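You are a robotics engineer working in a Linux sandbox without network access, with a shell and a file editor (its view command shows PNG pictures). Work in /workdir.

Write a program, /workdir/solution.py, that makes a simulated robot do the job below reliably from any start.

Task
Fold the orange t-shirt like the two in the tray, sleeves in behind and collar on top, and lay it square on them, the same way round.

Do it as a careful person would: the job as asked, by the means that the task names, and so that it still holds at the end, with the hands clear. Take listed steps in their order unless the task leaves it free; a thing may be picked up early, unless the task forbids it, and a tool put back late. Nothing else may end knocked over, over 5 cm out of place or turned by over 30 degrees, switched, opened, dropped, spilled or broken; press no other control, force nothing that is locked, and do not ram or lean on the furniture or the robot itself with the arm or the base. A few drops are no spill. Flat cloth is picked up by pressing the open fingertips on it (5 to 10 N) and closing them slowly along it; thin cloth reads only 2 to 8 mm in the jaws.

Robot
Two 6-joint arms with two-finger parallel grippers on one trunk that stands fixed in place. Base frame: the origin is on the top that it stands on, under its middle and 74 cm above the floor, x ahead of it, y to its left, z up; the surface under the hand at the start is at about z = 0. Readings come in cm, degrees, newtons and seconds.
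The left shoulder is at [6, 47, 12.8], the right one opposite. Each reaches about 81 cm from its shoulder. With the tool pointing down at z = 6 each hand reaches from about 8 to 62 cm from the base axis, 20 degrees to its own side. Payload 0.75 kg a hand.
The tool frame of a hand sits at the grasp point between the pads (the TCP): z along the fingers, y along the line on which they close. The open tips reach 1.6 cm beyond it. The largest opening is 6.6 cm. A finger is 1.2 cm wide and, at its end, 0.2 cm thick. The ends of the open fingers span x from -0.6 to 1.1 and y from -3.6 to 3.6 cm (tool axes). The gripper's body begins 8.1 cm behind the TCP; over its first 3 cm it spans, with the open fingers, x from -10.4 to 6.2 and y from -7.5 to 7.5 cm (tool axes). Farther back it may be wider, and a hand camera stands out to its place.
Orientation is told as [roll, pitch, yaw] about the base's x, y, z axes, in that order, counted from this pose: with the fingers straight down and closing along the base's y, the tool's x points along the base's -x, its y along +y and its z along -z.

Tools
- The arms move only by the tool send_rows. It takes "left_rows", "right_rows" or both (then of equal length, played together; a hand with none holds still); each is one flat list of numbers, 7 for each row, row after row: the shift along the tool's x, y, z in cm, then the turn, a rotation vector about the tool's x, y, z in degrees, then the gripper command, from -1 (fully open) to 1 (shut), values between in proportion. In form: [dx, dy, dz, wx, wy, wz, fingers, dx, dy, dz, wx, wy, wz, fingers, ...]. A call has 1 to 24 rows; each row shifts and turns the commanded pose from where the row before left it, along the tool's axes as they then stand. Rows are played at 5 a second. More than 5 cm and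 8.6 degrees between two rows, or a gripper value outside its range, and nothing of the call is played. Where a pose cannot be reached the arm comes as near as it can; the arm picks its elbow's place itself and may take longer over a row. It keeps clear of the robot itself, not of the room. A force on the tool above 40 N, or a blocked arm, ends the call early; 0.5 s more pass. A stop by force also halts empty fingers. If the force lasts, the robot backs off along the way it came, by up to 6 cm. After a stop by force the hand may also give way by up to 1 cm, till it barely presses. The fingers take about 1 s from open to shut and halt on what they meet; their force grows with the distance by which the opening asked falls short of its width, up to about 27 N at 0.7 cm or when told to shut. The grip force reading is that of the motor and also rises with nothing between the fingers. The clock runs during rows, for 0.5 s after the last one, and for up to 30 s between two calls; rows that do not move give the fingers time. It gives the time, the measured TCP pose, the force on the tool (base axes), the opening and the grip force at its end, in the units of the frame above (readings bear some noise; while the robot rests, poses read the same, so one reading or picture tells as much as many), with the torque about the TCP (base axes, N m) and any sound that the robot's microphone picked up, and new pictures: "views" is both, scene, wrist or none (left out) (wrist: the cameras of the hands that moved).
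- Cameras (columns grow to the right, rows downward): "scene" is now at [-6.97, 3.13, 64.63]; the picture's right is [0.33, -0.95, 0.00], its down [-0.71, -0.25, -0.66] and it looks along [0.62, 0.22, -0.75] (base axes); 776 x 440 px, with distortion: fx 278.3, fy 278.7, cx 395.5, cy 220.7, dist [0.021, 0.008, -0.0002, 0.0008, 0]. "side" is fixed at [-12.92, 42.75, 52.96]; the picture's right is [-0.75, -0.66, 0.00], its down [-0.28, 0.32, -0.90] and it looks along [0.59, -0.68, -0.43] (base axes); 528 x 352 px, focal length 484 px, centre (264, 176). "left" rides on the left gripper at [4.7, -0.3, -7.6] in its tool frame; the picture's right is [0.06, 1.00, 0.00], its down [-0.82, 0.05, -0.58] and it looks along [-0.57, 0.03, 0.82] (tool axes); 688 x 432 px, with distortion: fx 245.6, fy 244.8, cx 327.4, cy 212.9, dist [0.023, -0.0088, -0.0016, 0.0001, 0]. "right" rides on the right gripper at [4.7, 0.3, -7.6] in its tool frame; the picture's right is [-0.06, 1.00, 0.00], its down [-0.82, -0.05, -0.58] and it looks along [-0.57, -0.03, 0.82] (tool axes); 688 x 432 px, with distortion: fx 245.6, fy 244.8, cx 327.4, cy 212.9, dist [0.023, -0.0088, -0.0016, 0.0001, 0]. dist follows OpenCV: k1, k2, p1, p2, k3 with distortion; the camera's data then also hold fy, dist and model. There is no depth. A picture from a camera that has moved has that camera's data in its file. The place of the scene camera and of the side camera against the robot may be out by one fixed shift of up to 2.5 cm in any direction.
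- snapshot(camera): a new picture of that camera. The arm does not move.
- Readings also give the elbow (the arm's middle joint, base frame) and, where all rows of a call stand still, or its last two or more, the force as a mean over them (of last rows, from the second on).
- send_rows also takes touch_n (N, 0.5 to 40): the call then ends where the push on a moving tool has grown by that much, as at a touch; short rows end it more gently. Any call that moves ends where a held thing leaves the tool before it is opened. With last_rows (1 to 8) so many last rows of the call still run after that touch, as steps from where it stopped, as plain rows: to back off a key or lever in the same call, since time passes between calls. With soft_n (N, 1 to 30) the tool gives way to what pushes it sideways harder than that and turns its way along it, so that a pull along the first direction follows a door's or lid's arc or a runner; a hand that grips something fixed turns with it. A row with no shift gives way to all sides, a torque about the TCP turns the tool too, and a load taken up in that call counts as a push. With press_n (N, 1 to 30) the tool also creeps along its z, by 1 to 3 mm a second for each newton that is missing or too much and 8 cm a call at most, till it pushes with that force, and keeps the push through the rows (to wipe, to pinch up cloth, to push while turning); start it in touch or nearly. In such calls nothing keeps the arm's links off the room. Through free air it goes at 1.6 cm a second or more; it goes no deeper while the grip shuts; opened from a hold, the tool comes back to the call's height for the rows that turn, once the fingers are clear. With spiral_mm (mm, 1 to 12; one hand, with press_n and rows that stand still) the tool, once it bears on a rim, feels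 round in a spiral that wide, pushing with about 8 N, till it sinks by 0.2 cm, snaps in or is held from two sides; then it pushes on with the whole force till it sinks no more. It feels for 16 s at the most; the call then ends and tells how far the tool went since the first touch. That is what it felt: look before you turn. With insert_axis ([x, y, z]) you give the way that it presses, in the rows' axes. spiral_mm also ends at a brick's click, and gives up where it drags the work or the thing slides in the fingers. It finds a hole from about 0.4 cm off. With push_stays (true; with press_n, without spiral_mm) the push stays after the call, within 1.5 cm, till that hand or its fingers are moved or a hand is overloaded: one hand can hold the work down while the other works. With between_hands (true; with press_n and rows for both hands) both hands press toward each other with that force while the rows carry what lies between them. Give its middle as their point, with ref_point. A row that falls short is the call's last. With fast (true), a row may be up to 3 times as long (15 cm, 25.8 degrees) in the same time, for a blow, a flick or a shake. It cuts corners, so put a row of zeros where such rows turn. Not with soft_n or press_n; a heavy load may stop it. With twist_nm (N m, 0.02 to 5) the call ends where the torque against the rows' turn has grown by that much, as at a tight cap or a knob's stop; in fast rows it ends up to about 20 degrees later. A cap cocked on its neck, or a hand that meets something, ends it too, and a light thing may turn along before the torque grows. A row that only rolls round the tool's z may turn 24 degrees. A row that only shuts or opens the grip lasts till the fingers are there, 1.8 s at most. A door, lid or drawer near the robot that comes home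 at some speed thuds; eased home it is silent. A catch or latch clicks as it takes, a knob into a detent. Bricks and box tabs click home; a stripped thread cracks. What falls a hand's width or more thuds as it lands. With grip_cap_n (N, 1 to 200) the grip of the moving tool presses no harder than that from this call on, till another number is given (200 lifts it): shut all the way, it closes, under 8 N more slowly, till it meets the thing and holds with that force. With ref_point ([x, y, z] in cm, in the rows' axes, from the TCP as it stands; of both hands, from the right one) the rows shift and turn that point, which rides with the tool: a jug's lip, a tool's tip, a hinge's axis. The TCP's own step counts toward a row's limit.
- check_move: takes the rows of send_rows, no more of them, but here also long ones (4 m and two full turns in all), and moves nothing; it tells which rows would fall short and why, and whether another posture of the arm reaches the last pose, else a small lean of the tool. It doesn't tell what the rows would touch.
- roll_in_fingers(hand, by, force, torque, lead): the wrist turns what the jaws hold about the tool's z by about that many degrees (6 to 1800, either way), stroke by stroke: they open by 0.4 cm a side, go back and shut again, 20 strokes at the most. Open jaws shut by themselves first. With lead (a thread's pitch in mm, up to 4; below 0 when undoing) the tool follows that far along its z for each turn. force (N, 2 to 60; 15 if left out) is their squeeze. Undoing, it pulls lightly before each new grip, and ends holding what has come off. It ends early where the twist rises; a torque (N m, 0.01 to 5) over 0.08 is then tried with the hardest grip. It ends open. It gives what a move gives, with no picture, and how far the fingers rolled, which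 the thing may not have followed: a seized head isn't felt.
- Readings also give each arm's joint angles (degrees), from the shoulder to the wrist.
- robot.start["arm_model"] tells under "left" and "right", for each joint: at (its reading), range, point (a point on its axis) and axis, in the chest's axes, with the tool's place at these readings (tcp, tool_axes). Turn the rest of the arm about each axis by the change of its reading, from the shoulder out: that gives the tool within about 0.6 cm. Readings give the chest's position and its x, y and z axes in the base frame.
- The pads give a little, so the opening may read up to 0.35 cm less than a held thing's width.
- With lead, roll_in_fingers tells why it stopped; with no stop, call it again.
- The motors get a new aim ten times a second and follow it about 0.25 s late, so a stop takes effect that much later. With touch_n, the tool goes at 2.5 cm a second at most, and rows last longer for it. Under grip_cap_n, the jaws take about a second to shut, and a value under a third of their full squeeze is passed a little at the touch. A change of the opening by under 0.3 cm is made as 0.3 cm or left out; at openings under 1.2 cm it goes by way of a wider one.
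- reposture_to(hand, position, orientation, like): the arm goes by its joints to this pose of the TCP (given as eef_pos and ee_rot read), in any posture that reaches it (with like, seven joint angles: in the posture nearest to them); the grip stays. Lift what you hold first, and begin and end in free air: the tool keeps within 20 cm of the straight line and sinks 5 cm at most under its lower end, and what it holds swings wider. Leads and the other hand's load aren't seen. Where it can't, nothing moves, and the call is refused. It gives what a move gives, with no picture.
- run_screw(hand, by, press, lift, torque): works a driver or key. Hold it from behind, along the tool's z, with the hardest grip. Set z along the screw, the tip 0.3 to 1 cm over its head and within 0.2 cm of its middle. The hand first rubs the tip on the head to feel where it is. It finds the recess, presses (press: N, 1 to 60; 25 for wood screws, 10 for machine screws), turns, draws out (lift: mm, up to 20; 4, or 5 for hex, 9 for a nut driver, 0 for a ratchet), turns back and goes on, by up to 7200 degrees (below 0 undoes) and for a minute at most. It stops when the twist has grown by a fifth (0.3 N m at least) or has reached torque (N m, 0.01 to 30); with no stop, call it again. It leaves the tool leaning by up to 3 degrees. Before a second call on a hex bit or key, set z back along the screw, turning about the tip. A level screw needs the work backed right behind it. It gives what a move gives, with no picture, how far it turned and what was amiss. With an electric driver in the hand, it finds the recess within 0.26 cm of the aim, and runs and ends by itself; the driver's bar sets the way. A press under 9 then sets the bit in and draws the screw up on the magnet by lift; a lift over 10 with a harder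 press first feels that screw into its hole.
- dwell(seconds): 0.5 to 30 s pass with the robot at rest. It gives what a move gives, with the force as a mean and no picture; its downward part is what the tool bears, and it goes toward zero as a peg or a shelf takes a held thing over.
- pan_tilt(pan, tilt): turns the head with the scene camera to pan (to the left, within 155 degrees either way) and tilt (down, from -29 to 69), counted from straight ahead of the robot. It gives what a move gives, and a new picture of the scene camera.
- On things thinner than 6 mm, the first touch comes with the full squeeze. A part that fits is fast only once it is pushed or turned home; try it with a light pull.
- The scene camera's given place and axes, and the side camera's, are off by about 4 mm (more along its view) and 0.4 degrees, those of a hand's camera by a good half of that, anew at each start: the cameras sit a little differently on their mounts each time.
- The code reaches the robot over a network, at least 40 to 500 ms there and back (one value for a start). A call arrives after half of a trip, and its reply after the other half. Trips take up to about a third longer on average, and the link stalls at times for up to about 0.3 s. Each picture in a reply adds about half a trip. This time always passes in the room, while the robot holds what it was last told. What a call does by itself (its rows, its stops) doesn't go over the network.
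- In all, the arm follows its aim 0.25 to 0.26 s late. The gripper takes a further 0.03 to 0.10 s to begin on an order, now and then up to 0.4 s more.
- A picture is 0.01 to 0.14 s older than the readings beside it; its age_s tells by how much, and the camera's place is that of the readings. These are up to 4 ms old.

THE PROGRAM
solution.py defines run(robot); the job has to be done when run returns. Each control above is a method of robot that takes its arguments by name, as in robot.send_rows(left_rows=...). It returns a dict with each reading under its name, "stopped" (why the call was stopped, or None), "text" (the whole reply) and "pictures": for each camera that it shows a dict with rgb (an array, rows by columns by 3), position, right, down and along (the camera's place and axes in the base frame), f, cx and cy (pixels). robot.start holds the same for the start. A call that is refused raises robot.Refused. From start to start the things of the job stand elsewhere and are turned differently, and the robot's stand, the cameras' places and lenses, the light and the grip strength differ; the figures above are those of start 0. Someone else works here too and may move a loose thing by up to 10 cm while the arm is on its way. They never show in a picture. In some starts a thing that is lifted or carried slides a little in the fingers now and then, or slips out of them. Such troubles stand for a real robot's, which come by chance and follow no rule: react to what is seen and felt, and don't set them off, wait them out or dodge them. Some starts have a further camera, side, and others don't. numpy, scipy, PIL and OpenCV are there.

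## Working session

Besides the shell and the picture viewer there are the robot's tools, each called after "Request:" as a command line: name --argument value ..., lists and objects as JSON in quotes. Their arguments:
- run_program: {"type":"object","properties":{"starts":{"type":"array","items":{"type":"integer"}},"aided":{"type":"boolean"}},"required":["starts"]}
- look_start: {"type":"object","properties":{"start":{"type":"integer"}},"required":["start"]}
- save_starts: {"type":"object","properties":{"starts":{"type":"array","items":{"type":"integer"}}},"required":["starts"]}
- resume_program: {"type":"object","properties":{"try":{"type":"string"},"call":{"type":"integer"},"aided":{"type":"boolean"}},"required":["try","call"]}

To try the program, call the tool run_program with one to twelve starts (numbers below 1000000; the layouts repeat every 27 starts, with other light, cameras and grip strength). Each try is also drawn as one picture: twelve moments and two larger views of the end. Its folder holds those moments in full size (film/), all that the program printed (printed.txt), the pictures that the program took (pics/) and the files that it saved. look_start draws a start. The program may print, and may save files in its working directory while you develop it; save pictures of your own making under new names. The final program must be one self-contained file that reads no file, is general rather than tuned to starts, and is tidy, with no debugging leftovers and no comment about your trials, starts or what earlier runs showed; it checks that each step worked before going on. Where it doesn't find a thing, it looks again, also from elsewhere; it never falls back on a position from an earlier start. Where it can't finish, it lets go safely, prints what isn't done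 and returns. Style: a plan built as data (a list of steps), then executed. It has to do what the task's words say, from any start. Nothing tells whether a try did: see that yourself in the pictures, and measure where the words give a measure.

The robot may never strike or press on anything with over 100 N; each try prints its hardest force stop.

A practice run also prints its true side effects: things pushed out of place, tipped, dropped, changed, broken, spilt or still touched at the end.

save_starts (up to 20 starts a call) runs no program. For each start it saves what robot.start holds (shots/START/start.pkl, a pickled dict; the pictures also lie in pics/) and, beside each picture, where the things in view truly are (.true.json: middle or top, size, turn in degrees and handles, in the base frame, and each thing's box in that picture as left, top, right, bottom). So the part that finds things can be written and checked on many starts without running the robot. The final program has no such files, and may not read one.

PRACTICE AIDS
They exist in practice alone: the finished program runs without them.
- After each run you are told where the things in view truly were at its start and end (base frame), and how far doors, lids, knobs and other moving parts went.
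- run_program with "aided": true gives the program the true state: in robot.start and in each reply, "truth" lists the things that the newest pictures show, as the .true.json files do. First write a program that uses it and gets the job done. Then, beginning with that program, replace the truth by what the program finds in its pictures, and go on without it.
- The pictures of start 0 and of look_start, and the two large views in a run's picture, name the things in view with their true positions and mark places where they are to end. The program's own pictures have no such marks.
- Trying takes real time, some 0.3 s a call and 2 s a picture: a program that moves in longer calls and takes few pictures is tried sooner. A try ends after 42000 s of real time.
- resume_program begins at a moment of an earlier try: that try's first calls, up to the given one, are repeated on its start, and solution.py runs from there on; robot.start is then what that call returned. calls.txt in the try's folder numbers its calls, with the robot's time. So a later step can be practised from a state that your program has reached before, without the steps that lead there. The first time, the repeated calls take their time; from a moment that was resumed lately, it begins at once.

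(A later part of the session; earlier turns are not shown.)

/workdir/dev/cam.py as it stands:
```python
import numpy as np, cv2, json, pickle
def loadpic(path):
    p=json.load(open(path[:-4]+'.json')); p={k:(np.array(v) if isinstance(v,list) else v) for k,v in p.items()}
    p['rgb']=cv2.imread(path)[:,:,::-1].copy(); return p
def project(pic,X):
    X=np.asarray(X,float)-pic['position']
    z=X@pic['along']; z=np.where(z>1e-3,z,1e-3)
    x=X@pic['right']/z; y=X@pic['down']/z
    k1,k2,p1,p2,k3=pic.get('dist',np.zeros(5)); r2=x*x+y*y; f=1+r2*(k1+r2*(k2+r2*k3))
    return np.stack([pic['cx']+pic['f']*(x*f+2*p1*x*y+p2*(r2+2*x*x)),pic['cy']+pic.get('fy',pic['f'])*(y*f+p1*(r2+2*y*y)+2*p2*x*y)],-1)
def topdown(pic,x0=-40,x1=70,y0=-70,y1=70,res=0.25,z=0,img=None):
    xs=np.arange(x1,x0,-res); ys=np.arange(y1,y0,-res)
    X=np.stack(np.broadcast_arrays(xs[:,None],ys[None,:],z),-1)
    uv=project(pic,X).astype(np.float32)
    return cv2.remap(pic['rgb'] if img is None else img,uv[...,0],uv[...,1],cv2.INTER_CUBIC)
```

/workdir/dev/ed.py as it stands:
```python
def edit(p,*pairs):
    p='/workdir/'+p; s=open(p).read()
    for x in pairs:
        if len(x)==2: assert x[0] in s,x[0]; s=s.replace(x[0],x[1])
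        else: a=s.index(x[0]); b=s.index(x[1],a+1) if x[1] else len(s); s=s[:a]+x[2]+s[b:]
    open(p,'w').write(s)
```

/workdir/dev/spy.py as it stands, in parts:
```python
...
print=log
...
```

```bash
cd /workdir && cat src/g_job.py
```

```text
# ---------------------------------------------------------------- the job

VIEWS = ((0, 60), (25, 52), (-25, 52), (0, 69))


class Job:
    """What is known of the scene, and what the robot can do in it."""

    def __init__(self, robot):
        self.robot, self.arms = robot, Arms(robot)
        self.view = self.picture = self.error = self.palette = self.table = self.clear = None
        self.home = self.tray = self.pile_in_tray = self.cloth = None
        self.tray_taken = False
        self.held, self.missed = [], []
        self.openings = self.spreads = self.all_spreads = self.hauls = self.draws = self.packets = 0
        self.alarmed = self.approved = False
        self.chance = np.random.default_rng(0)

    # ------------------------------------------------ looking

    def look(self):
        """Parks the arms and finds everything anew, turning the head while something is missing."""
        self.arms.park(view=self.view == VIEWS[0])
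        reply = self.arms.reading
        for view in VIEWS:
            if view != self.view:
                reply, self.view = self.robot.pan_tilt(pan=view[0], tilt=view[1]), view
            self.picture = reply["pictures"]["scene"]
            if self.locate():
                return
        self.cloth = None

    def locate(self):
        if self.error is None:
            self.error = find_camera_error(self.picture)
        if self.error is None or not self.locate_tray(self.picture):
            return False
        if self.table is None:
            self.palette = Palette(from_above(self.picture, self.error, 0))
            self.table = find_table(self.picture, self.error, self.tray)
            self.clear = np.minimum(depth_in(self.table), off_robot(MAP))
        self.cloth = find_cloth(self.picture, self.error, self.palette, self.table)
        if self.on_pile():
            self.cloth = find_packet(self.picture, self.error, self.palette, self.tray)
        return self.cloth is not None

    def locate_tray(self, picture):
        pile = find_pile(picture, self.error, self.tray)
        guess, slack = (self.tray, 10.4) if pile is None else (pile, 3.2)
        tray = None if guess is None else find_tray(picture, self.error, guess, slack)
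        if tray is None:
            return False
        self.tray = tray
        if pile is not None:
            self.pile_in_tray = np.r_[local(tray, pile[:2]), pile[2] - tray[2]]
        if not self.tray_taken:
            self.home = tray
        return True

    def pile(self):
        return np.r_[at(self.tray, *self.pile_in_tray[:2]), self.tray[2] + self.pile_in_tray[2]]

    def room(self, *trays):
        """How far each cell is from the table's edge, the robot and the tray, also in these other places."""
        return np.minimum.reduce([self.clear] + [off_box(tray, MAP, 15, 11.75) for tray in (self.tray, *trays)])

    def tray_room(self):
        return self.clear if self.cloth is None or self.on_pile() else np.minimum(self.clear, -depth_in(self.cloth.mask))

    def check_unmoved(self):
        """Compares the newest picture with the one that the movement was planned on."""
        before, now = (from_above(p, self.error, 2) for p in (self.picture, self.arms.reading["pictures"]["scene"]))
        alarmed, self.alarmed = self.alarmed, False
        for what, find, region in (("shirt", self.palette.orange_mask, depth_in(self.cloth.mask) > -6),
                                   ("tray", green_mask, off_box(self.tray, MAP, 15, 11.75) < 4)):
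            beyond = -depth_in(hull(find(before) & region))
            fresh = find(now) & self.table & (beyond > 1) & (beyond < 11)
            if area(morph(fresh, cv2.MORPH_OPEN, 0.5)) > 20 and not alarmed:
                self.alarmed = True
                raise Setback(f"the {what} seems to have been moved")

    # ------------------------------------------------ what holds

    def found(self):
        return self.cloth is not None

    def on_pile(self):
        return self.found() and norm(self.cloth.middle - self.tray[:2]) < 9

    def has_room(self):
        return self.found() and off_box(self.tray, WORK_SPOT, 15, 11.75) > 11

    def grips_near(self, corners):
        """Where to pinch the cloth near these corners, clear of the tray, the robot and the table's edge."""
        cells = self.cloth.cells
        penalty = 10 * np.maximum(2.5 - sample(self.room(), cells), 0) + 10 * near(cells, self.missed, 2.5)
        return np.array([cells[(norm(cells - self.cloth.inside(corner)) + penalty).argmin()] for corner in corners])

    def hem(self):
        """Where to pinch the ends of the hem, unless they are out of reach or have been tried in vain."""
        ends = self.cloth.hem(self.held)
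        if ends is None or self.spreads >= 2:
            return None
        points = self.grips_near(ends)
        return points if norm(points - ends).max() < 5 and np.isfinite(reach_pair(points)[0]) else None

    def hem_shows(self):
        return self.has_room() and self.hem() is not None

    def flat_frame(self):
        return self.cloth.flat(np.clip(0.25 * self.all_spreads + 0.7, 1, 3))

    def lies_flat(self):
        return self.has_room() and self.flat_frame() is not None

    def collar_hand(self):
        return 1 if wrap(self.cloth.frame[2]) < 0 else -1

    def side_grips(self):
        """The frame and span of the hands over the halved shirt, and the sides toward which they can fold it."""
        shirt, length = self.cloth.halved()
        span = length - FOLD_GRIP_INSET - SHOULDER_GRIP_V
        pair = crosswise(shirt, SHOULDER_GRIP_V + span / 2, self.collar_hand())
        return pair, span, [side for side in (1, -1) if np.isfinite(effort(side_pinch(pair, side, span)))]

    def lies_halved(self):
        return self.found() and not self.on_pile() and self.cloth.halved() is not None and any(self.side_grips()[2])

    def tray_in_reach(self):
        return (self.lies_halved()
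                and laying_effort(self.pile(), self.collar_hand(), self.side_grips()[2]) < 22 + 12 * self.draws)

    def lies_on_pile(self):
        """The shape is judged from near, the less strictly the more tries it has taken; later only the place."""
        if not self.on_pile():
            return False
        faults = self.cloth.untidiness(self.pile())
        return faults["place"] < 1.1 if self.approved else max(faults.values()) < 0.8 + 0.08 * self.packets

    def tray_at_home(self):
        return self.tray is None or (norm(self.tray[:2] - self.home[:2]) < 2.7
                                     and abs(wrap(self.tray[2] - self.home[2])) < 10)

    def finished(self):
        return self.lies_on_pile() and self.tray_at_home()

    # ------------------------------------------------ gripping

    def pinch(self, keys, opening, force):
        """Presses the open fingertips on the cloth at these keys with this force, and shuts them."""
        hands = at_work(keys)
        stiffness = 800 / norm(keys[:, :2] - SHOULDERS[:, :2])
        self.arms.move(raised(keys, 13), raised(keys, 3), opening=opening, view=True)
        self.check_unmoved()
        trim = self.arms.lag().clip(-1.2, 1.2)
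        trim[:, 2] += 0.25 - (force - 2) / stiffness
        for _ in range(6):
            self.arms.move(keys, trim=trim * hands[:, None])
            missing = (force - self.arms.read("wrist_force")[:, 2]) * hands
            if missing.max() <= 0:
                break
            trim[:, 2] -= (missing + 3).clip(0, 12) / stiffness * (missing > 0)
        self.missed += list(keys[hands, :2])
        self.shut(hands, "shirt")
        self.missed = []

    def shut(self, hands, what):
        self.arms.move(opening=np.where(hands, 0, self.arms.opening), trim=self.arms.trim)
        self.check_holding(hands, what)

    def check_holding(self, hands=BOTH, what="shirt"):
        if not self.arms.holding()[hands].all():
            raise Setback(f"a hand has no hold on the {what}")

    def release(self, opening, away):
        """Opens the jaws and draws the fingers out of the cloth, this way and then up."""
        self.arms.move(opening=opening, trim=self.arms.trim)
        keys = self.arms.keys.copy()
        keys[at_work(keys), :3] += np.r_[away, 1.0]
        self.arms.move(keys, raised(keys, 8), trim=self.arms.trim)

    def let_go(self):
        """Frees both hands; a shirt that hangs from them is first laid on the table by one."""
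        aloft = self.arms.holding() & (self.arms.tips()[:, 2] > 10)
        if aloft.any():
            hand = int(aloft[1])
            self.arms.move(opening=np.where(np.arange(2) == hand, 0, 4))
            self.arms.move(alone(hand, self.arms.keys[hand]))
            self.trail(hand)
        elif self.arms.tips()[:, 2].min() < 15:
            self.release(np.maximum(self.arms.opening, 2.6), (0, 0))

    def hang_by_one(self, point, z):
        """Hangs the shirt from one point, so that a corner falls lowest, and lays it out at length."""
        choices = []
        for hand in (0, 1):
            grip = alone(hand, key(point, z, outward(hand, point), give=(60, 20, 3)))
            choices.append((effort(raised(grip, 12), grip) + place_trail(self.room(), hand)[0], (hand, grip)))
        hand, grip = best_of(choices, "pick the shirt up")
        self.pinch(grip, 4, 9)
        self.trail(hand)

    def trail(self, hand):
        place = best_of([place_trail(self.room(), hand)], "lay the shirt down")
        hang, *lay = trailing(hand, place)
        self.arms.move(raised(self.arms.keys, max(32 - self.arms.keys[hand, 2], 0)), hang, pause=1)
        self.check_holding(hand)
        self.arms.move(*lay)
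        self.release(4, 2 * way(place[2]))
        self.held, self.spreads = [], 0

    def hang_by_two(self, points, span, turn_over):
        """Hangs the shirt from two points and draws it flat, turned over or not, or (None) as is easiest."""
        pair, apart = best_of([reach_pair(points)], "reach both corners"), norm(points[0] - points[1])
        side = np.sign(local(pair, self.cloth.middle)[0])
        sides = {None: [1, -1], False: [side], True: [-side]}[turn_over]
        place = best_of([place_spread(self.room(), sides, span)], "spread the shirt")
        hang, *draw = spreading(place, *place[3:], span)
        self.pinch(abreast(pair, 0, 0, apart, 10, 0, LEVEL), 4, 9)
        self.arms.move(abreast(pair, 5 * side * (turn_over is not None), 15, apart), hang, pause=1)
        self.check_holding()
        self.arms.move(*draw, pace=3.7)
        self.release(3, -3 * place[3] * way(place[2]))
        self.held = draw[-1][:, :2]

    # ------------------------------------------------ the steps

    def search(self):
        self.error = self.table = None

    def make_room(self):
        places = np.r_[0, 0, self.home[2]] + grid(range(6, 46, 3), range(-44, 45, 3), range(-45, 46, 15))
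        penalty = (5 * crowding(self.tray_room(), places, TRAY_RIM) + norm(places - self.home) / 10
                   + np.maximum(17 - off_box(places, WORK_SPOT, 15, 11.75), 0) ** 2)
        self.slide_tray(places[penalty.argmin()])

    def open_out(self):
        """Hangs the shirt by two of its corners, now and then by one, so that others fall free."""
        self.openings, self.spreads, self.approved = self.openings + 1, 0, False
        if self.on_pile():
            self.hang_by_one(at(self.pile(), *self.chance.uniform((-8, -5), (-5, 5))), PILE_TOP + 1)
            return
        choices = []
        for penalty, corners in sorted(self.cloth.corner_pairs(self.held), key=lambda pair: pair[0])[:6]:
            points = self.grips_near(corners)
            whim = self.chance.uniform(0, min(self.openings - 1, 5))
            choices.append((penalty + norm(points - corners).sum() + reach_pair(points)[0] / 3 + whim, points))
        cost, points = min(choices, key=lambda choice: choice[0], default=(np.inf, None))
        if not np.isfinite(cost):
            self.hang_by_one(self.grips_near([self.cloth.cells[norm(self.cloth.cells - WORK_SPOT).argmin()]])[0], 0)
        elif self.openings % 4 == 0 and self.cloth.area < 1100:
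            self.hang_by_one(points[near(points, self.held).argmin()], 0)
        else:
            apart = norm(points[0] - points[1])
            self.hang_by_two(points, np.clip(HEM_SPAN, apart, apart + 9), None)

    def spread(self):
        """Draws the shirt flat by its hem, and turns it over if its print doesn't show."""
        points = self.hem()
        self.spreads, self.all_spreads = self.spreads + 1, self.all_spreads + 1
        self.hang_by_two(points, HEM_SPAN, self.cloth.frame is None)

    def fold_half(self):
        shirt = self.flat_frame()
        widths = [min(self.cloth.extent(shirt, [(FOLD_V, 0)], side)[0], 16.2) - 2.5 for side in (90, -90)]
        pair = best_of([reach_pair(at(shirt, FOLD_V, widths * np.array([1, -1])))], "reach both sides")
        span = sum(widths)
        side = np.sign(local(pair, shirt[:2])[0])
        choices = []
        for collar in (1, -1):
            tray_cost, berth = place_tray(self.clear, self.tray, collar)
            cost, place = place_halved(self.room(berth), side, collar, span)
            choices.append((tray_cost + cost, place))
        place = best_of(choices, "fold the shirt in half")
        hang, *lay = halving(place, side, span + 0.4)
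        self.pinch(abreast(pair, 0, 0, span, 5, 0, LEVEL), 4, 9)
        self.held = lay[-1][:, :2]
        self.openings = self.spreads = self.all_spreads = self.draws = 0
        self.arms.move(abreast(pair, 0, 22, span + 0.4), raised(hang, 5), hang)
        self.check_holding()
        self.arms.move(*lay, pace=3)
        self.release(2.2, -3 * side * way(place[2]))

    def draw_tray(self):
        berth = place_tray(self.tray_room(), self.tray, self.collar_hand(), self.side_grips()[2])
        self.slide_tray(best_of([berth], "lay the shirt on the pile"))
        self.draws += 1

    def fold_sides(self):
        (pair, span, sides), collar = self.side_grips(), self.collar_hand()
        over_pile = crosswise(self.pile(), HANDS_V, collar)
        choices = []
        for side in sides:
            sleeve = self.cloth.extent(pair, [(0, 0)], 90 + 90 * side)[0]
            cost = effort(side_pinch(pair, side, span)) + effort(*zigzag(over_pile, side, collar, span)).clip(0, 200)
            choices.append((cost + np.clip(22 - sleeve, 0, 6), side))
        side = best_of(choices, "fold the sides in")
        self.pinch(side_pinch(pair, side, span), (6.4, 4.5)[::collar], 16)
        self.arms.move(abreast(pair, -side * 3, 10, span, 22, 0, CLOSE), abreast(pair, 0, 33, span, 22, 0, CLOSE))
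        self.lay_square(side, collar, span + 0.3)
        self.release(2.4, -4 * side * way(over_pile[2]))
        self.packets += 1
        for ahead, apart, z in ((-6.6, 17, 0.2), (6.6, 17, 0.1), (6.8, 8, 0.7)):
            *press, rise = patting(crosswise(self.pile(), 0.3, collar), side * ahead, apart, z)
            self.arms.move(*press, opening=3.5, pace=3)
            self.arms.move(rise)

    def lay_square(self, side, collar, span):
        """Lays the hanging shirt on the pile, and lifts it and lays it anew while its edges miss the pile's."""
        far = int(side != collar)
        aim = np.zeros(3)
        for tolerance in (0.55, 0.65, 0.8, 1.0, 1.3, np.inf):
            pile = self.pile()
            aimed = crosswise(pile, HANDS_V + aim[2], collar)
            touch, turn, middle, end = zigzag(aimed, side, collar, span, aim[0], aim[1] * side * collar)
            self.arms.move(raised(touch, 5), raised(touch, 1), pause=3)
            self.check_holding()
            self.arms.move(touch, turn, trim=self.arms.lag() * (0.5, 0.5, 1), pace=2.5)
            self.arms.move(middle, end, trim=self.arms.lag() * (0, 0, 1), pace=2.5)
            self.arms.move(trim=self.arms.lag(), view=True)
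            picture = self.arms.reading["pictures"]["scene"]
            self.locate_tray(picture)
            packet = find_packet(picture, self.error, self.palette, self.tray, loft=1.8)
            if packet is None:
                raise Setback("the shirt doesn't show on the pile")
            margins = packet.margins(self.pile())
            upper, lower, top = margins[far, :6].mean(), margins[far, -6:].mean(), margins[3, 7 * far:][:8].mean()
            misses = np.array([(upper + lower) / 2 + 0.3, (lower - upper) / 2, -top])
            log("LAY", side, collar, aim, misses)
            if np.abs(misses).max() < tolerance:
                return
            if norm(pile[:2] - self.pile()[:2]) < 1:
                aim = np.clip(aim - misses * (1.3, 5, 0.7), (-4, -15, -2.5), (5, 15, 2.5))
            self.arms.move(*(abreast(aimed, 2 * side, PILE_TOP + z, span - 1.3, 22, 0, CLOSE) for z in (14, 26)))

    def return_tray(self):
        self.approved = True
        places = self.home + grid(*[np.arange(-1.5, 1.6, 0.25)] * 2, [0])
        self.slide_tray(places[np.argmin(scraping(places) + 8 * norm(places - self.home) ** 2)])

    def slide_tray(self, goal):
        def whim(count):
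            return self.chance.uniform(0, 12 * min(self.hauls, 3), count)

        hauls = [choose_haul(self.tray_room(), hand, self.tray, self.pile(), goal, whim) for hand in (0, 1)]
        route, (grip, *haul) = best_of(hauls, "move the tray")
        hands = at_work(grip)
        self.arms.move(raised(grip, 13), raised(grip, 4.5), opening=2.8, view=True)
        self.check_unmoved()
        self.hauls += 1
        self.arms.move(grip, trim=np.c_[self.arms.lag()[:, :2], [-0.4, -0.4]] * hands[:, None], pace=2.5)
        if self.arms.tips()[hands, 2].max() > 1.3:
            raise Setback("a finger has come down on the tray's rim or the pile")
        self.shut(hands, "tray")
        self.tray_taken = True
        try:
            self.arms.move(*haul, pace=3)
        finally:
            misses = (np.array([grip, *haul]) - self.arms.keys)[:, hands.argmax(), :4] * (1, 1, 0, 0.25)
            self.tray = route[norm(misses).argmin()]
        self.hauls = 0
        self.release(2.4, (0, 0))


# ---------------------------------------------------------------- the plan

Step = namedtuple("Step", "name act holds tries")

PLAN = [
    Step("find the shirt and the tray", Job.search, Job.found, 2),
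    Step("have the middle of the table free", Job.make_room, Job.has_room, 6),
    Step("open the shirt out until its hem shows", Job.open_out, Job.hem_shows, 16),
    Step("spread the shirt, front up", Job.spread, Job.lies_flat, 16),
    Step("fold its lower half behind", Job.fold_half, Job.lies_halved, 6),
    Step("draw the tray within reach of both hands", Job.draw_tray, Job.tray_in_reach, 10),
    Step("fold the sleeves in behind and lay the shirt on the pile", Job.fold_sides, Job.lies_on_pile, 5),
    Step("put the tray back", Job.return_tray, Job.finished, 6),
]


def attempt(job, act, name):
    """Does one thing, frees the hands if it goes wrong, and looks at the result."""
    for action in (act, Job.let_go, Job.let_go):
        try:
            action(job)
            job.look()
            return
        except (Setback, job.robot.Refused) as trouble:
            print(f"Setback while trying to {name}: {trouble}")


def run(robot):
    job = Job(robot)
    tries_left = [step.tries for step in PLAN]
    attempt(job, Job.search, "look at the table")
    while True:
        due = next((index + 1 for index in reversed(range(len(PLAN))) if PLAN[index].holds(job)), 0)
        if due == len(PLAN):
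            print("The shirt lies folded on the pile, and the tray is in its place.")
            return
        if not all(tries_left[due:]):
            break
        tries_left[due] -= 1
        attempt(job, PLAN[due].act, PLAN[due].name)
    for _ in range(tries_left[-1]):
        if not job.tray_at_home():
            attempt(job, Job.return_tray, PLAN[-1].name)
    undone = PLAN[due:-1] if job.tray_at_home() else PLAN[due:]
    print("Not done: " + "; ".join(step.name for step in undone))
```

```bash
cd /workdir && cat dev/build.sh dev/x34.py dev/trace.py dev/sum.py dev/ms.py dev/ed.py dev/dry.py; ls dev; ls runs | tail -20
```

```text
#!/bin/bash
cd /workdir; cat src/[a-y]_*.py dev/spy.py dev/trace.py "$@" > solution.py; python3 -m py_compile solution.py
LIMIT=480; NOREDO=False
def measure(job,tag,side,collar):
    t=job.robot.truth; o,g=t['orange t-shirt'],t['folded green t-shirt']; P=np.r_[g['centre'][:2],g['yaw']-90]; s=-side*collar
    if 'corners' not in o: log('M',tag,'no corners'); return
    c=np.c_[local(P,np.array(o['corners'])[:,:2])*(1,s),np.array(o['corners'])[:,2]]; q=np.array([c[(c[:,:2]@d).argmax()] for d in ((-1,-1),(1,-1),(-1,1),(1,1))])
    log('M',tag,collar,side,np.r_[q[:,1],q[[0,2,1,3],0],local(P,o['neck'][:2])*(1,s),o['top_z']])
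_lay,_fs=Job.lay_square,Job.fold_sides
def lay_square(self,side,collar,span): self.sc=(side,collar); _lay(self,side,collar,span)
def fold_sides(self):
    _fs(self)
    if self.robot.truth: measure(self,'fin',*self.sc)
Job.fold_sides=fold_sides; Job.lay_square=lay_square
PLAN[6]=PLAN[6]._replace(act=fold_sides)
# ---- development only: logs what the job believes after each attempt
_attempt,_run=attempt,run
LIMIT=250; NOREDO=True; NORETURN=False
class TimeUp(Exception): pass
def attempt(job,act,name):
    r=job.robot
    if job.arms.reading['time_s']-r.start['time_s']>LIMIT: raise TimeUp
    if NOREDO and job.on_pile() and (NORETURN or act is not Job.return_tray): raise TimeUp
    log('>>>',act.__name__); k0=r.k
    _attempt(job,act,name)
    c=job.cloth
    st=dict(k0=k0,k=r.k,act=act.__name__,t=job.arms.reading['time_s'],truth=dict(r.truth),**{k:getattr(job,k,None) for k in ('error','tray','home','pile_in_tray','held','spreads','openings','tray_taken')})
    if job.table is not None and not os.path.exists('env.pkl') and INRUN: pickle.dump(dict(table=job.table,palette=vars(job.palette)),open('env.pkl','wb'))
    if c is not None:
        st.update(edge=c.edge,frame=c.frame,hem=job.hem(),flat=job.flat_frame(),halved=c.halved(),on_pile=job.on_pile(),area=c.area,laid=job.lies_on_pile())
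        log('   area',round(c.area),'frame',c.frame,'hem',st['hem'],'flat',st['flat'],'halved',st['halved'] and round(st['halved'][1],1),'tray',job.tray,'laid',st['laid'],'flaws',np.array(DEBUG,float) if c.frame is not None else '')
    STATES.append(st)
    if INRUN: pickle.dump(STATES,open('states.pkl','wb'))
STATES=[]
def run(robot):
    try: _run(Spy(robot))
    except TimeUp: log('TIME UP')
    except Exception:
        import traceback; log(traceback.format_exc())
# usage: sum.py RUN : one line for each start
exec(open('/workdir/dev/vt.py').read())
import re,collections
L=dict(search='',open_out='o',spread='s',fold_half='H',draw_tray='t',fold_sides='Z',return_tray='r',make_room='m',smooth='p',square_up='q',unfold='u')
for d in sorted(glob.glob(f'/workdir/runs/{sys.argv[1]}_start*'),key=lambda d:int(d.split('start')[1])):
    S=pickle.load(open(d+'/states.pkl','rb')); t=open(d+'/log.txt').read()
    sb=collections.Counter(re.sub(r'Setback while trying to (\w+ \w+ \w+).*?: ',r'\1: ',l)[:100] for l in t.split('\n') if l.startswith('Setback') or 'Error' in l)
    print(d.split('start')[1],''.join(L.get(s['act'],'?') for s in S),round(S[-1]['t']),t.strip().split('\n')[-1][:22],dict(sb) or '')
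    for s in S:
        if s.get('on_pile') and s['act'] in ('fold_sides','smooth','square_up') and s['truth']:
            o,g=s['truth']['orange t-shirt'],s['truth']['folded green t-shirt']; P=np.r_[g['centre'][:2],g['yaw']-90]; e=local(P,s['edge'])
            print('     ',s['k'],s['laid'],'c',local(P,o['centre'][:2]).round(1),'neck',local(P,o['neck'][:2]).round(1),'top',o['top_z'],'edge',e.min(0).round(1),e.max(0).round(1))
import sys,glob,re,numpy as np,collections
np.set_printoptions(precision=1,suppress=True,sign=' ',floatmode='fixed',linewidth=200)
G=collections.defaultdict(list)
f=lambda row:' | '.join(' '.join(f'{v:5.1f}' for v in row[a:b]) for a,b in((0,2),(2,4),(4,6),(6,8),(8,10),(10,99)))
print('id  tag      col sd |  far u(c,f) | held u(c,f) | vtop(far,h) | vfold(far,h)| neck v,u | top')
for run in sys.argv[1:]:
  for d in sorted(glob.glob(f'/workdir/runs/{run}_start*')):
    for l in open(d+'/log.txt'):
        m=re.match(r'M (\S+) (-?\d) (-?\d) (\[.*\])',l)
        if m: v=eval(m[4]); G[m[1]].append(v); print(f"{d.split('start')[1]:3s} {m[1]:10s} {m[2]:>2s} {m[3]:>2s} |",f(v))
for k,v in sorted(G.items()): print(f'{k:14s} mean  |',f(np.mean(v,0))); print(f'{len(v):14d} sd    |',f(np.std(v,0)))
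def edit(p,*pairs):
    p='/workdir/'+p; s=open(p).read()
    for x in pairs:
        if len(x)==2: assert x[0] in s,x[0]; s=s.replace(x[0],x[1])
        else: a=s.index(x[0]); b=s.index(x[1],a+1) if x[1] else len(s); s=s[:a]+x[2]+s[b:]
    open(p,'w').write(s)
# usage: dry.py 032_start65 : runs solution.py against the pictures of an earlier try
import sys,glob; sys.path.insert(0,'/workdir/dev')
exec(open('/workdir/solution.py').read())
from fake import Fake
from cam import loadpic
measure=lambda *a:None
for src in sys.argv[1:]:
    d='/workdir/runs/'+src; seq=[sorted(glob.glob(f"{d}/v{st['k']:03d}_*scene.png"))[0] for st in pickle.load(open(d+'/states.pkl','rb'))]
    class F(Fake):
        def out(s,cam=None):
            r=Fake.out(s,cam); r['pictures']={'scene':s.pic}; r['left_gripper_width']=r['right_gripper_width']=.3; r['left_wrist_force']=r['right_wrist_force']=[0,0,20]; return r
    f=F(int(src.split('start')[1])%27,lambda s:None); _look=Job.look
    def look(job):
        if not seq: raise TimeUp
        f.pic=loadpic(seq.pop(0)); _look(job)
    Job.look=look
    def attempt(job,act,name):
        t=time.time(); t0=f.t; _attempt(job,act,name); log(act.__name__,f'cpu {time.time()-t:.1f} sim {f.t-t0:.0f}',[int(bool(s.holds(job))) for s in PLAN],job.tray)
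    try: _run(f)
    except TimeUp: pass
    Job.look=_look
alarms.py
bright.py
build.sh
c1.py
cam.py
cl.py
common.py
dry.py
e1.py
e10.py
e11.py
e12.py
e2.py
e3.py
e4.py
e5.py
e6.py
e7.py
e8.py
e9.py
ed.py
fake.py
firsts.py
halves.py
hauls.py
insp.py
judge.py
lays.py
lg.py
lib0.py
lib1.py
lib2.py
mont.py
moved.py
ms.py
packets.py
piles.py
res.py
seq.py
spy.py
story.py
sum.py
trace.py
track.py
vt.py
x33.py
x34.py
zst.py
033_start66
033_start67
033_start68
033_start70
033_start73
033_start78
033_start79
033_start80
034_start81
034_start82
034_start83
034_start85
034_start86
034_start87
034_start88
034_start89
034_start90
034_start91
034_start93
034_start94
```

```bash
cd /workdir && cat dev/judge.py dev/packets.py dev/vt.py dev/story.py dev/lays.py
```

```text
# usage: judge.py RUN..: the present checks on the pictures of earlier tries
exec(open('/workdir/dev/vt.py').read())
np.set_printoptions(precision=1,suppress=True,sign=' ',floatmode='fixed',linewidth=200)
for run in sys.argv[1:]:
  for st in states(run):
    p=None
    if st['act']=='fold_half':
        c=find_cloth(loadpic(st['f']),st['error'],st['pal'],st['table'])
        if st['halved']: F=st['halved'][0]; print(st['id'],'half',np.array(c.neck(np.r_[at(F,11),F[2]])),local(F,st['truth']['orange t-shirt']['neck'][:2]) if st['truth'] else '',c.halved() is not None)
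    if st.get('on_pile'):
        c=find_packet(loadpic(st['f']),st['error'],st['pal'],st['tray']); P=np.r_[at(st['tray'],*st['pile_in_tray'][:2]),st['tray'][2]+st['pile_in_tray'][2]]; DEBUG[:]=[]
        print('   ',st['id'],st['act'][:4],{k:round(float(v),2) for k,v in c.untidiness(P).items()},np.array(DEBUG))
# usage: packets.py RUN [starts]: the packets in the pile's true frame
exec(open('/workdir/dev/vt.py').read())
ims=[]
def framed(pic,err,P,z,half=(17,16),ppc=9):
    V,U=np.meshgrid(np.arange(-half[0],half[0],1/ppc),np.arange(-half[1],half[1],1/ppc),indexing='ij')
    px=project(pic,np.dstack([at(P,V,U),np.full(V.shape,z)]),err).astype(np.float32)
    im=np.ascontiguousarray(cv2.remap(np.asarray(pic['rgb']),px[...,0],px[...,1],cv2.INTER_CUBIC)[...,::-1])
    f=lambda l:((np.asarray(l)[...,::-1]+half[::-1])*ppc).round().astype(np.int32)
    return im,f
def txt(im,t,n=1): cv2.putText(im,t,(3,13*n),0,0.42,(0,0,0),3); cv2.putText(im,t,(3,13*n),0,0.42,(0,255,255),1)
if __name__=='__main__':
  for st in states(sys.argv[1],sys.argv[2:]):
    if not st.get('on_pile') or st['act']=='open_out': continue
    t=st['truth']; g=t.get('folded green t-shirt')
    P=np.r_[g['centre'][:2],g['yaw']-90] if g else np.r_[at(st['tray'],*st['pile_in_tray'][:2]),st['tray'][2]+st['pile_in_tray'][2]]
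    im,f=framed(loadpic(st['f']),st['error'],P,5.9)
    cv2.polylines(im,[f(box(-11.45,11.45,9.45))],True,(255,255,255),1); cv2.polylines(im,[f(local(P,st['edge']))],True,(255,0,0),1)
    B=np.r_[at(st['tray'],*st['pile_in_tray'][:2]),st['tray'][2]+st['pile_in_tray'][2]]
    txt(im,f"{st['id']} {st['act']} {st['laid']}"); 
    if g:
        o=t['orange t-shirt']; cv2.circle(im,tuple(map(int,f(local(P,o['neck'][:2])))),3,(0,0,0),-1)
        txt(im,f"pile err {local(P,B[:2]).round(1)} {wrap(B[2]-P[2]):.0f}",2)
        if 'corners' in o: cv2.polylines(im,[f(local(P,np.array(o['corners'])[:,:2]))],True,(0,0,0),1)
    ims.append(im)
  mont(ims,'/workdir/tmp/m.png',6); print(len(ims))
import sys,glob,json,pickle,os,time
sys.path.insert(0,'/workdir/dev')
from cam import loadpic
from mont import mont
for f in sorted(glob.glob('/workdir/src/[a-y]_*.py')): exec(compile(open(f).read(),f,'exec'))
Z3=np.zeros(6)
class Canvas:
    def __init__(s,img,x0=2,x1=60,y0=-40,y1=30,ppc=6,title=''):
        s.x1,s.y1,s.ppc=x1,y1,ppc
        X,Y=np.meshgrid(np.arange(x1,x0,-1/ppc),np.arange(y1,y0,-1/ppc),indexing='ij'); s.P=np.stack([X,Y],-1)
        s.im=np.ascontiguousarray(np.stack([sample(img[...,k],s.P) for k in (2,1,0)],-1).clip(0,255).astype(np.uint8)); s.n=0; s.text(title)
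    def px(s,p): p=np.asarray(p); return np.stack([(s.y1-p[...,1])*s.ppc,(s.x1-p[...,0])*s.ppc],-1).round().astype(np.int32)
    def mask(s,m,c=(255,0,0)):
        cs,_=cv2.findContours((sample(m,s.P)>0.5).astype(np.uint8),cv2.RETR_LIST,cv2.CHAIN_APPROX_NONE); cv2.drawContours(s.im,cs,-1,c,1); return s
    def poly(s,p,c=(0,0,0)): cv2.polylines(s.im,[s.px(p)],True,c,1,cv2.LINE_AA); return s
    def dots(s,p,c=(0,0,0),r=3):
        for q in np.reshape(p,(-1,2)): cv2.circle(s.im,tuple(map(int,s.px(q))),r,c,-1)
        return s
    def text(s,t):
        s.n+=1; cv2.putText(s.im,t,(3,13*s.n),0,0.42,(0,0,0),3); cv2.putText(s.im,t,(3,13*s.n),0,0.42,(0,255,255),1); return s
def name(f): return os.path.basename(os.path.dirname(f)).replace('_start','/')+' '+os.path.basename(f)[1:-10]
def states(run,starts=None):
    ds=[f'/workdir/runs/{run}_start{s}' for s in starts] if starts else sorted(glob.glob(f'/workdir/runs/{run}_start*'),key=lambda d:int(d.split('start')[1]))
    for d in ds:
        if not os.path.exists(d+'/env.pkl'): continue
        env=pickle.load(open(d+'/env.pkl','rb')); pal=Palette.__new__(Palette); vars(pal).update(env['palette'])
        for st in pickle.load(open(d+'/states.pkl','rb')):
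            f=glob.glob(f"{d}/v{st['k']:03d}_*scene.png")
            if f: yield dict(st,f=f[0],pal=pal,table=env['table'],s=int(d.split('start')[1]),id=f"{d.split('start')[1]}:{st['k']}",dir=d)
def truedots(c,st):
    t=st['truth'].get('orange t-shirt')
    if t and 'own_corners' in t: k=np.array(t['own_corners'])[:,:2]; c.dots(k[:2],(255,0,0),2).dots(k[2:],(0,130,0),2).dots(t['neck'][:2],(0,0,0),2)
    return c
# usage: story.py RUN [starts] [--acts a,b] [--ppc n] : one row of top-down views for each start
exec(open('/workdir/dev/vt.py').read())
import argparse
ap=argparse.ArgumentParser(); ap.add_argument('run'); ap.add_argument('starts',nargs='*'); ap.add_argument('--acts'); ap.add_argument('--ppc',type=float,default=2.6); ap.add_argument('--cols',type=int,default=9); ap.add_argument('--rows',action='store_true'); ap.add_argument('--box',default='2,60,-36,34'); ap.add_argument('--plain',action='store_true')
A=ap.parse_args(); ims=[]
ds=[f'/workdir/runs/{A.run}_start{s}' for s in A.starts] or sorted(glob.glob(f'/workdir/runs/{A.run}_start*'),key=lambda d:int(d.split('start')[1]))
for d in ds:
    if not os.path.exists(d+'/states.pkl'): continue
    row=[]
    for st in pickle.load(open(d+'/states.pkl','rb')):
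        if (st['act'] not in A.acts.split(',')) if A.acts else st['act']=='search': continue
        f=glob.glob(f"{d}/v{st['k']:03d}_*scene.png")
        if not f or st['error'] is None: continue
        c=Canvas(from_above(loadpic(f[0]),st['error'],5.9 if st.get('on_pile') else .7),*map(float,A.box.split(',')),A.ppc,f"{d.split('start')[1]}:{st['k']} {st['act'][:9]}"+(' F' if st.get('flat') is not None else '')+(' H' if st.get('halved') else '')+(' OK' if st.get('laid') else ''))
        t=st['truth'].get('orange t-shirt')
        if not A.plain:
            if st.get('hem') is not None: c.poly(st['hem'],(255,255,255))
            if t and 'own_corners' in t: k=np.array(t['own_corners'])[:,:2]; c.dots(k[:2],(255,0,0),2).dots(k[2:],(0,130,0),2).dots(t['neck'][:2],(0,0,0),2)
        row.append(c.im)
    if A.rows and row: row=(row+[row[0]*0]*A.cols)[:A.cols]
    ims+=row
mont(ims,'/workdir/tmp/m.png',A.cols); print(len(ims))
# usage: lays.py RUN starts: every lay of the shirt and the end state
exec(open('/workdir/dev/vt.py').read())
from packets import framed,txt
ims=[]
for st in states(sys.argv[1],sys.argv[2:]):
    if st['act']!='fold_sides': continue
    P=np.r_[at(st['tray'],*st['pile_in_tray'][:2]),st['tray'][2]+st['pile_in_tray'][2]]
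    for f in [x for x in sorted(glob.glob(st['dir']+'/v*lay_square*scene.png')) if st['k0']<int(os.path.basename(x)[1:4])<=st['k']]+[st['f']]:
        im,g=framed(loadpic(f),st['error'],P,5.9,(16,15),8); cv2.polylines(im,[g(box(-11.45,11.45,9.45))],True,(255,255,255),1); txt(im,name(f)); ims.append(im)
mont(ims,'/workdir/tmp/m.png',8)
```

```bash
cd /workdir && cat dev/spy.py && grep -h "pinch" runs/034_start91/log.txt | head -60
```

```text
# ---- development only: records every call
import os, time, pickle, json
INRUN=os.path.basename(os.path.dirname(os.getcwd()))=='runs'
START=int(os.getcwd().split('start')[-1]) if INRUN else 0
_LOG=open('log.txt','w') if INRUN else None
_print=print
def log(*a): _print(*[np.round(x,1).tolist() if isinstance(x,(np.ndarray,np.floating)) else x for x in a],file=_LOG,flush=True)
print=log
class Spy:
    def __init__(s,r): s.r=r; s.start=r.start; s.Refused=r.Refused; s.k=0; s.rec=[]; s.truth={}; s.cpu=time.process_time(); s.see(r.start)
    def see(s,r):
        for t in r.get('truth') or []: s.truth[t['name']]=t
    def __getattr__(s,n):
        def call(**k):
            import inspect
            tag='.'.join([f.function for f in inspect.stack(0)[1:5] if f.function not in('move','run','<lambda>','execute','_run','<module>','_run_code','_run_module_code')][:2][::-1])
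            cpu=time.process_time()-s.cpu
            r=getattr(s.r,n)(**k); s.k+=1; s.see(r)
            line=f"{s.k} {tag} t={r.get('time_s')}"+(f" cpu={cpu:.1f}" if cpu>0.5 else '')
            for h in HANDS:
                if h+'_eef_pos' in r and n=='send_rows':
                    R=Rotation.from_euler('xyz',r[h+'_ee_rot'],degrees=True).as_matrix(); t=np.array(r[h+'_eef_pos'])-1.6*R[:,2]
                    if norm(t-PARKED[HANDS.index(h),:3])>3: line+=f" |{h[0]} {t[0]:.1f},{t[1]:.1f},{t[2]:.1f} F{r[h+'_wrist_force'][2]:.0f} w{r[h+'_gripper_width']}"
            if r.get('stopped') or 'short by' in r['text']: line+=' !! '+str(r.get('stopped'))+' '+' '.join(l for l in r['text'].split('\n') if 'short by' in l)
            log(line)
            for c,p in (r.get('pictures') or {}).items():
                f=f"v{s.k:03d}_{tag}_{c}"; cv2.imwrite(f+'.png',p['rgb'][:,:,::-1]); json.dump({k:(v.tolist() if hasattr(v,'tolist') else v) for k,v in p.items() if k!='rgb'},open(f+'.json','w'))
            s.rec.append((s.k,tag,{k:v for k,v in r.items() if k!='pictures'}))
            if INRUN and r.get('pictures'): pickle.dump(s.rec,open('rec.pkl','wb'))
            s.cpu=time.process_time()
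            return r
        return call
3 hang_by_two.pinch t=8.8 cpu=1.4 |l 28.1,-5.9,4.1 F3 w4.0 |r 27.3,-23.4,3.6 F3 w4.0
4 hang_by_two.pinch t=9.8 |l 28.2,-6.3,0.8 F17 w4.0 |r 27.4,-23.2,0.6 F19 w4.02
5 pinch.shut t=15.5 |l 28.0,-6.3,0.7 F11 w0.41 |r 27.6,-23.1,0.6 F16 w0.76
11 hang_by_two.pinch t=33.9 cpu=0.8 |l 37.9,5.8,4.0 F3 w3.96 |r 41.0,-18.5,3.6 F2 w4.0
12 hang_by_two.pinch t=34.9 |l 38.0,5.4,0.8 F19 w3.98 |r 41.1,-18.3,0.6 F17 w4.06
13 pinch.shut t=36.3 |l 37.8,5.0,0.8 F14 w0.27 |r 41.0,-18.0,0.5 F14 w0.28
19 hang_by_two.pinch t=54.4 cpu=0.8 |l 11.5,8.5,3.8 F3 w4.05 |r 3.8,-16.7,3.4 F3 w3.96
20 hang_by_two.pinch t=55.5 |l 11.4,8.6,0.5 F25 w4.07 |r 3.7,-16.3,0.5 F18 w4.0
21 pinch.shut t=56.9 |l 11.4,8.3,0.5 F15 w0.41 |r 3.8,-16.1,0.5 F24 w0.41
28 hang_by_two.pinch t=76.9 cpu=1.0 |l 39.8,3.4,4.0 F3 w3.96 |r 31.7,-27.6,3.7 F4 w3.96
29 hang_by_two.pinch t=78.0 |l 39.8,3.2,0.8 F19 w4.0 |r 31.8,-27.4,0.5 F22 w4.0
30 pinch.shut t=79.4 |l 39.5,2.9,0.7 F11 w0.39 |r 31.8,-27.3,0.5 F16 w0.25
36 hang_by_two.pinch t=97.5 cpu=0.8 |l 40.3,7.7,4.0 F4 w3.96 |r 40.5,-20.3,3.8 F3 w4.03
37 hang_by_two.pinch t=98.5 |l 40.2,7.4,0.7 F18 w3.98 |r 40.9,-20.0,0.6 F17 w4.07
38 pinch.shut t=99.9 |l 40.0,7.1,0.6 F12 w0.41 |r 40.8,-19.9,0.5 F12 w0.22
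44 hang_by_two.pinch t=117.7 cpu=0.8 |l 9.0,8.9,3.8 F3 w3.96 |r 2.2,-16.9,3.6 F3 w4.0
45 hang_by_two.pinch t=118.7 |l 9.2,9.0,0.7 F34 w4.05 |r 2.1,-16.6,0.4 F18 w4.05
46 pinch.shut t=119.5 |l 9.2,8.8,0.8 F3 w1.3 |r 2.3,-16.4,0.5 F6 w0.24 !! stopped in row 1 (left hand): the force on the tool passed its limit at 47 N (the readings are from after the stop); the commanded pose is now the measured one 
50 fold_half.pinch t=133.3 cpu=1.2 |l 25.4,3.2,3.5 F2 w4.05 |r 18.9,-20.8,3.4 F3 w4.05
51 fold_half.pinch t=135.3 |l 25.5,2.8,0.5 F15 w3.91 |r 18.9,-20.6,0.4 F20 w4.05
52 pinch.shut t=140.9 |l 25.3,2.7,0.5 F13 w0.35 |r 18.8,-20.3,0.4 F15 w0.6
65 fold_sides.pinch t=173.4 cpu=0.5 |l 26.1,-3.5,3.4 F3 w6.38 |r 15.9,-13.3,3.4 F3 w4.55
66 fold_sides.pinch t=174.4 |l 26.2,-4.0,1.2 F24 w6.43 |r 16.2,-12.7,0.7 F21 w4.55
67 pinch.shut t=176.6 |l 26.2,-4.3,1.2 F18 w0.78 |r 16.4,-12.5,0.7 F17 w0.56
```

```bash
cd /workdir && cat > tmp/e5.py <<'EOF'
import sys; sys.path.insert(0,'/workdir/dev')
from ed import edit
edit('src/g_job.py',
("""            if missing.max() <= 0:
                break
            trim[:, 2] -= (missing + 3).clip(0, 12) / stiffness * (missing > 0)
""","""            amiss = (missing > 0) | (force - missing > 29)
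            if not amiss.any():
                break
            trim[:, 2] -= (missing + 3).clip(-7, 12) / stiffness * amiss
"""),
("Job.has_room, 6)","Job.has_room, 12)"),("Job.hem_shows, 16)","Job.hem_shows, 30)"),("Job.lies_flat, 16)","Job.lies_flat, 30)"),
("Job.lies_halved, 6)","Job.lies_halved, 10)"),("Job.tray_in_reach, 10)","Job.tray_in_reach, 14)"))
EOF
python3 tmp/e5.py && dev/build.sh dev/x34.py && python3 dev/dry.py 034_start85 2>&1 | tail -14; python3 -c "print([(s,s%27) for s in range(95,125)])"
```

```text
search cpu 0.6 sim 3 [1, 1, 0, 0, 0, 0, 0, 0] [33.7, 36.7, 8.8]
open_out cpu 1.4 sim 19 [1, 1, 1, 0, 0, 0, 0, 0] [33.7, 36.7, 8.8]
spread cpu 1.3 sim 19 [1, 1, 1, 0, 0, 0, 0, 0] [33.7, 36.7, 8.8]
spread cpu 1.2 sim 19 [1, 1, 0, 1, 0, 0, 0, 0] [33.7, 36.7, 8.8]
fold_half cpu 2.1 sim 18 [1, 1, 0, 0, 1, 0, 0, 0] [33.7, 36.7, 8.8]
draw_tray cpu 1.5 sim 18 [1, 1, 0, 0, 1, 0, 0, 0] [34.0, 37.5, 17.2]
draw_tray cpu 1.6 sim 18 [1, 0, 0, 0, 1, 1, 0, 0] [31.5, 21.9, 60.7]
Setback while trying to fold the sleeves in behind and lay the shirt on the pile: the shirt doesn't show on the pile
fold_sides cpu 1.6 sim 25 [1, 0, 0, 0, 0, 0, 0, 0] [31.5, 22.1, 60.8]
make_room cpu 1.8 sim 12 [1, 1, 0, 0, 0, 0, 0, 0] [34.3, 35.6, 11.3]
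[(95, 14), (96, 15), (97, 16), (98, 17), (99, 18), (100, 19), (101, 20), (102, 21), (103, 22), (104, 23), (105, 24), (106, 25), (107, 26), (108, 0), (109, 1), (110, 2), (111, 3), (112, 4), (113, 5), (114, 6), (115, 7), (116, 8), (117, 9), (118, 10), (119, 11), (120, 12), (121, 13), (122, 14), (123, 15), (124, 16)]
```

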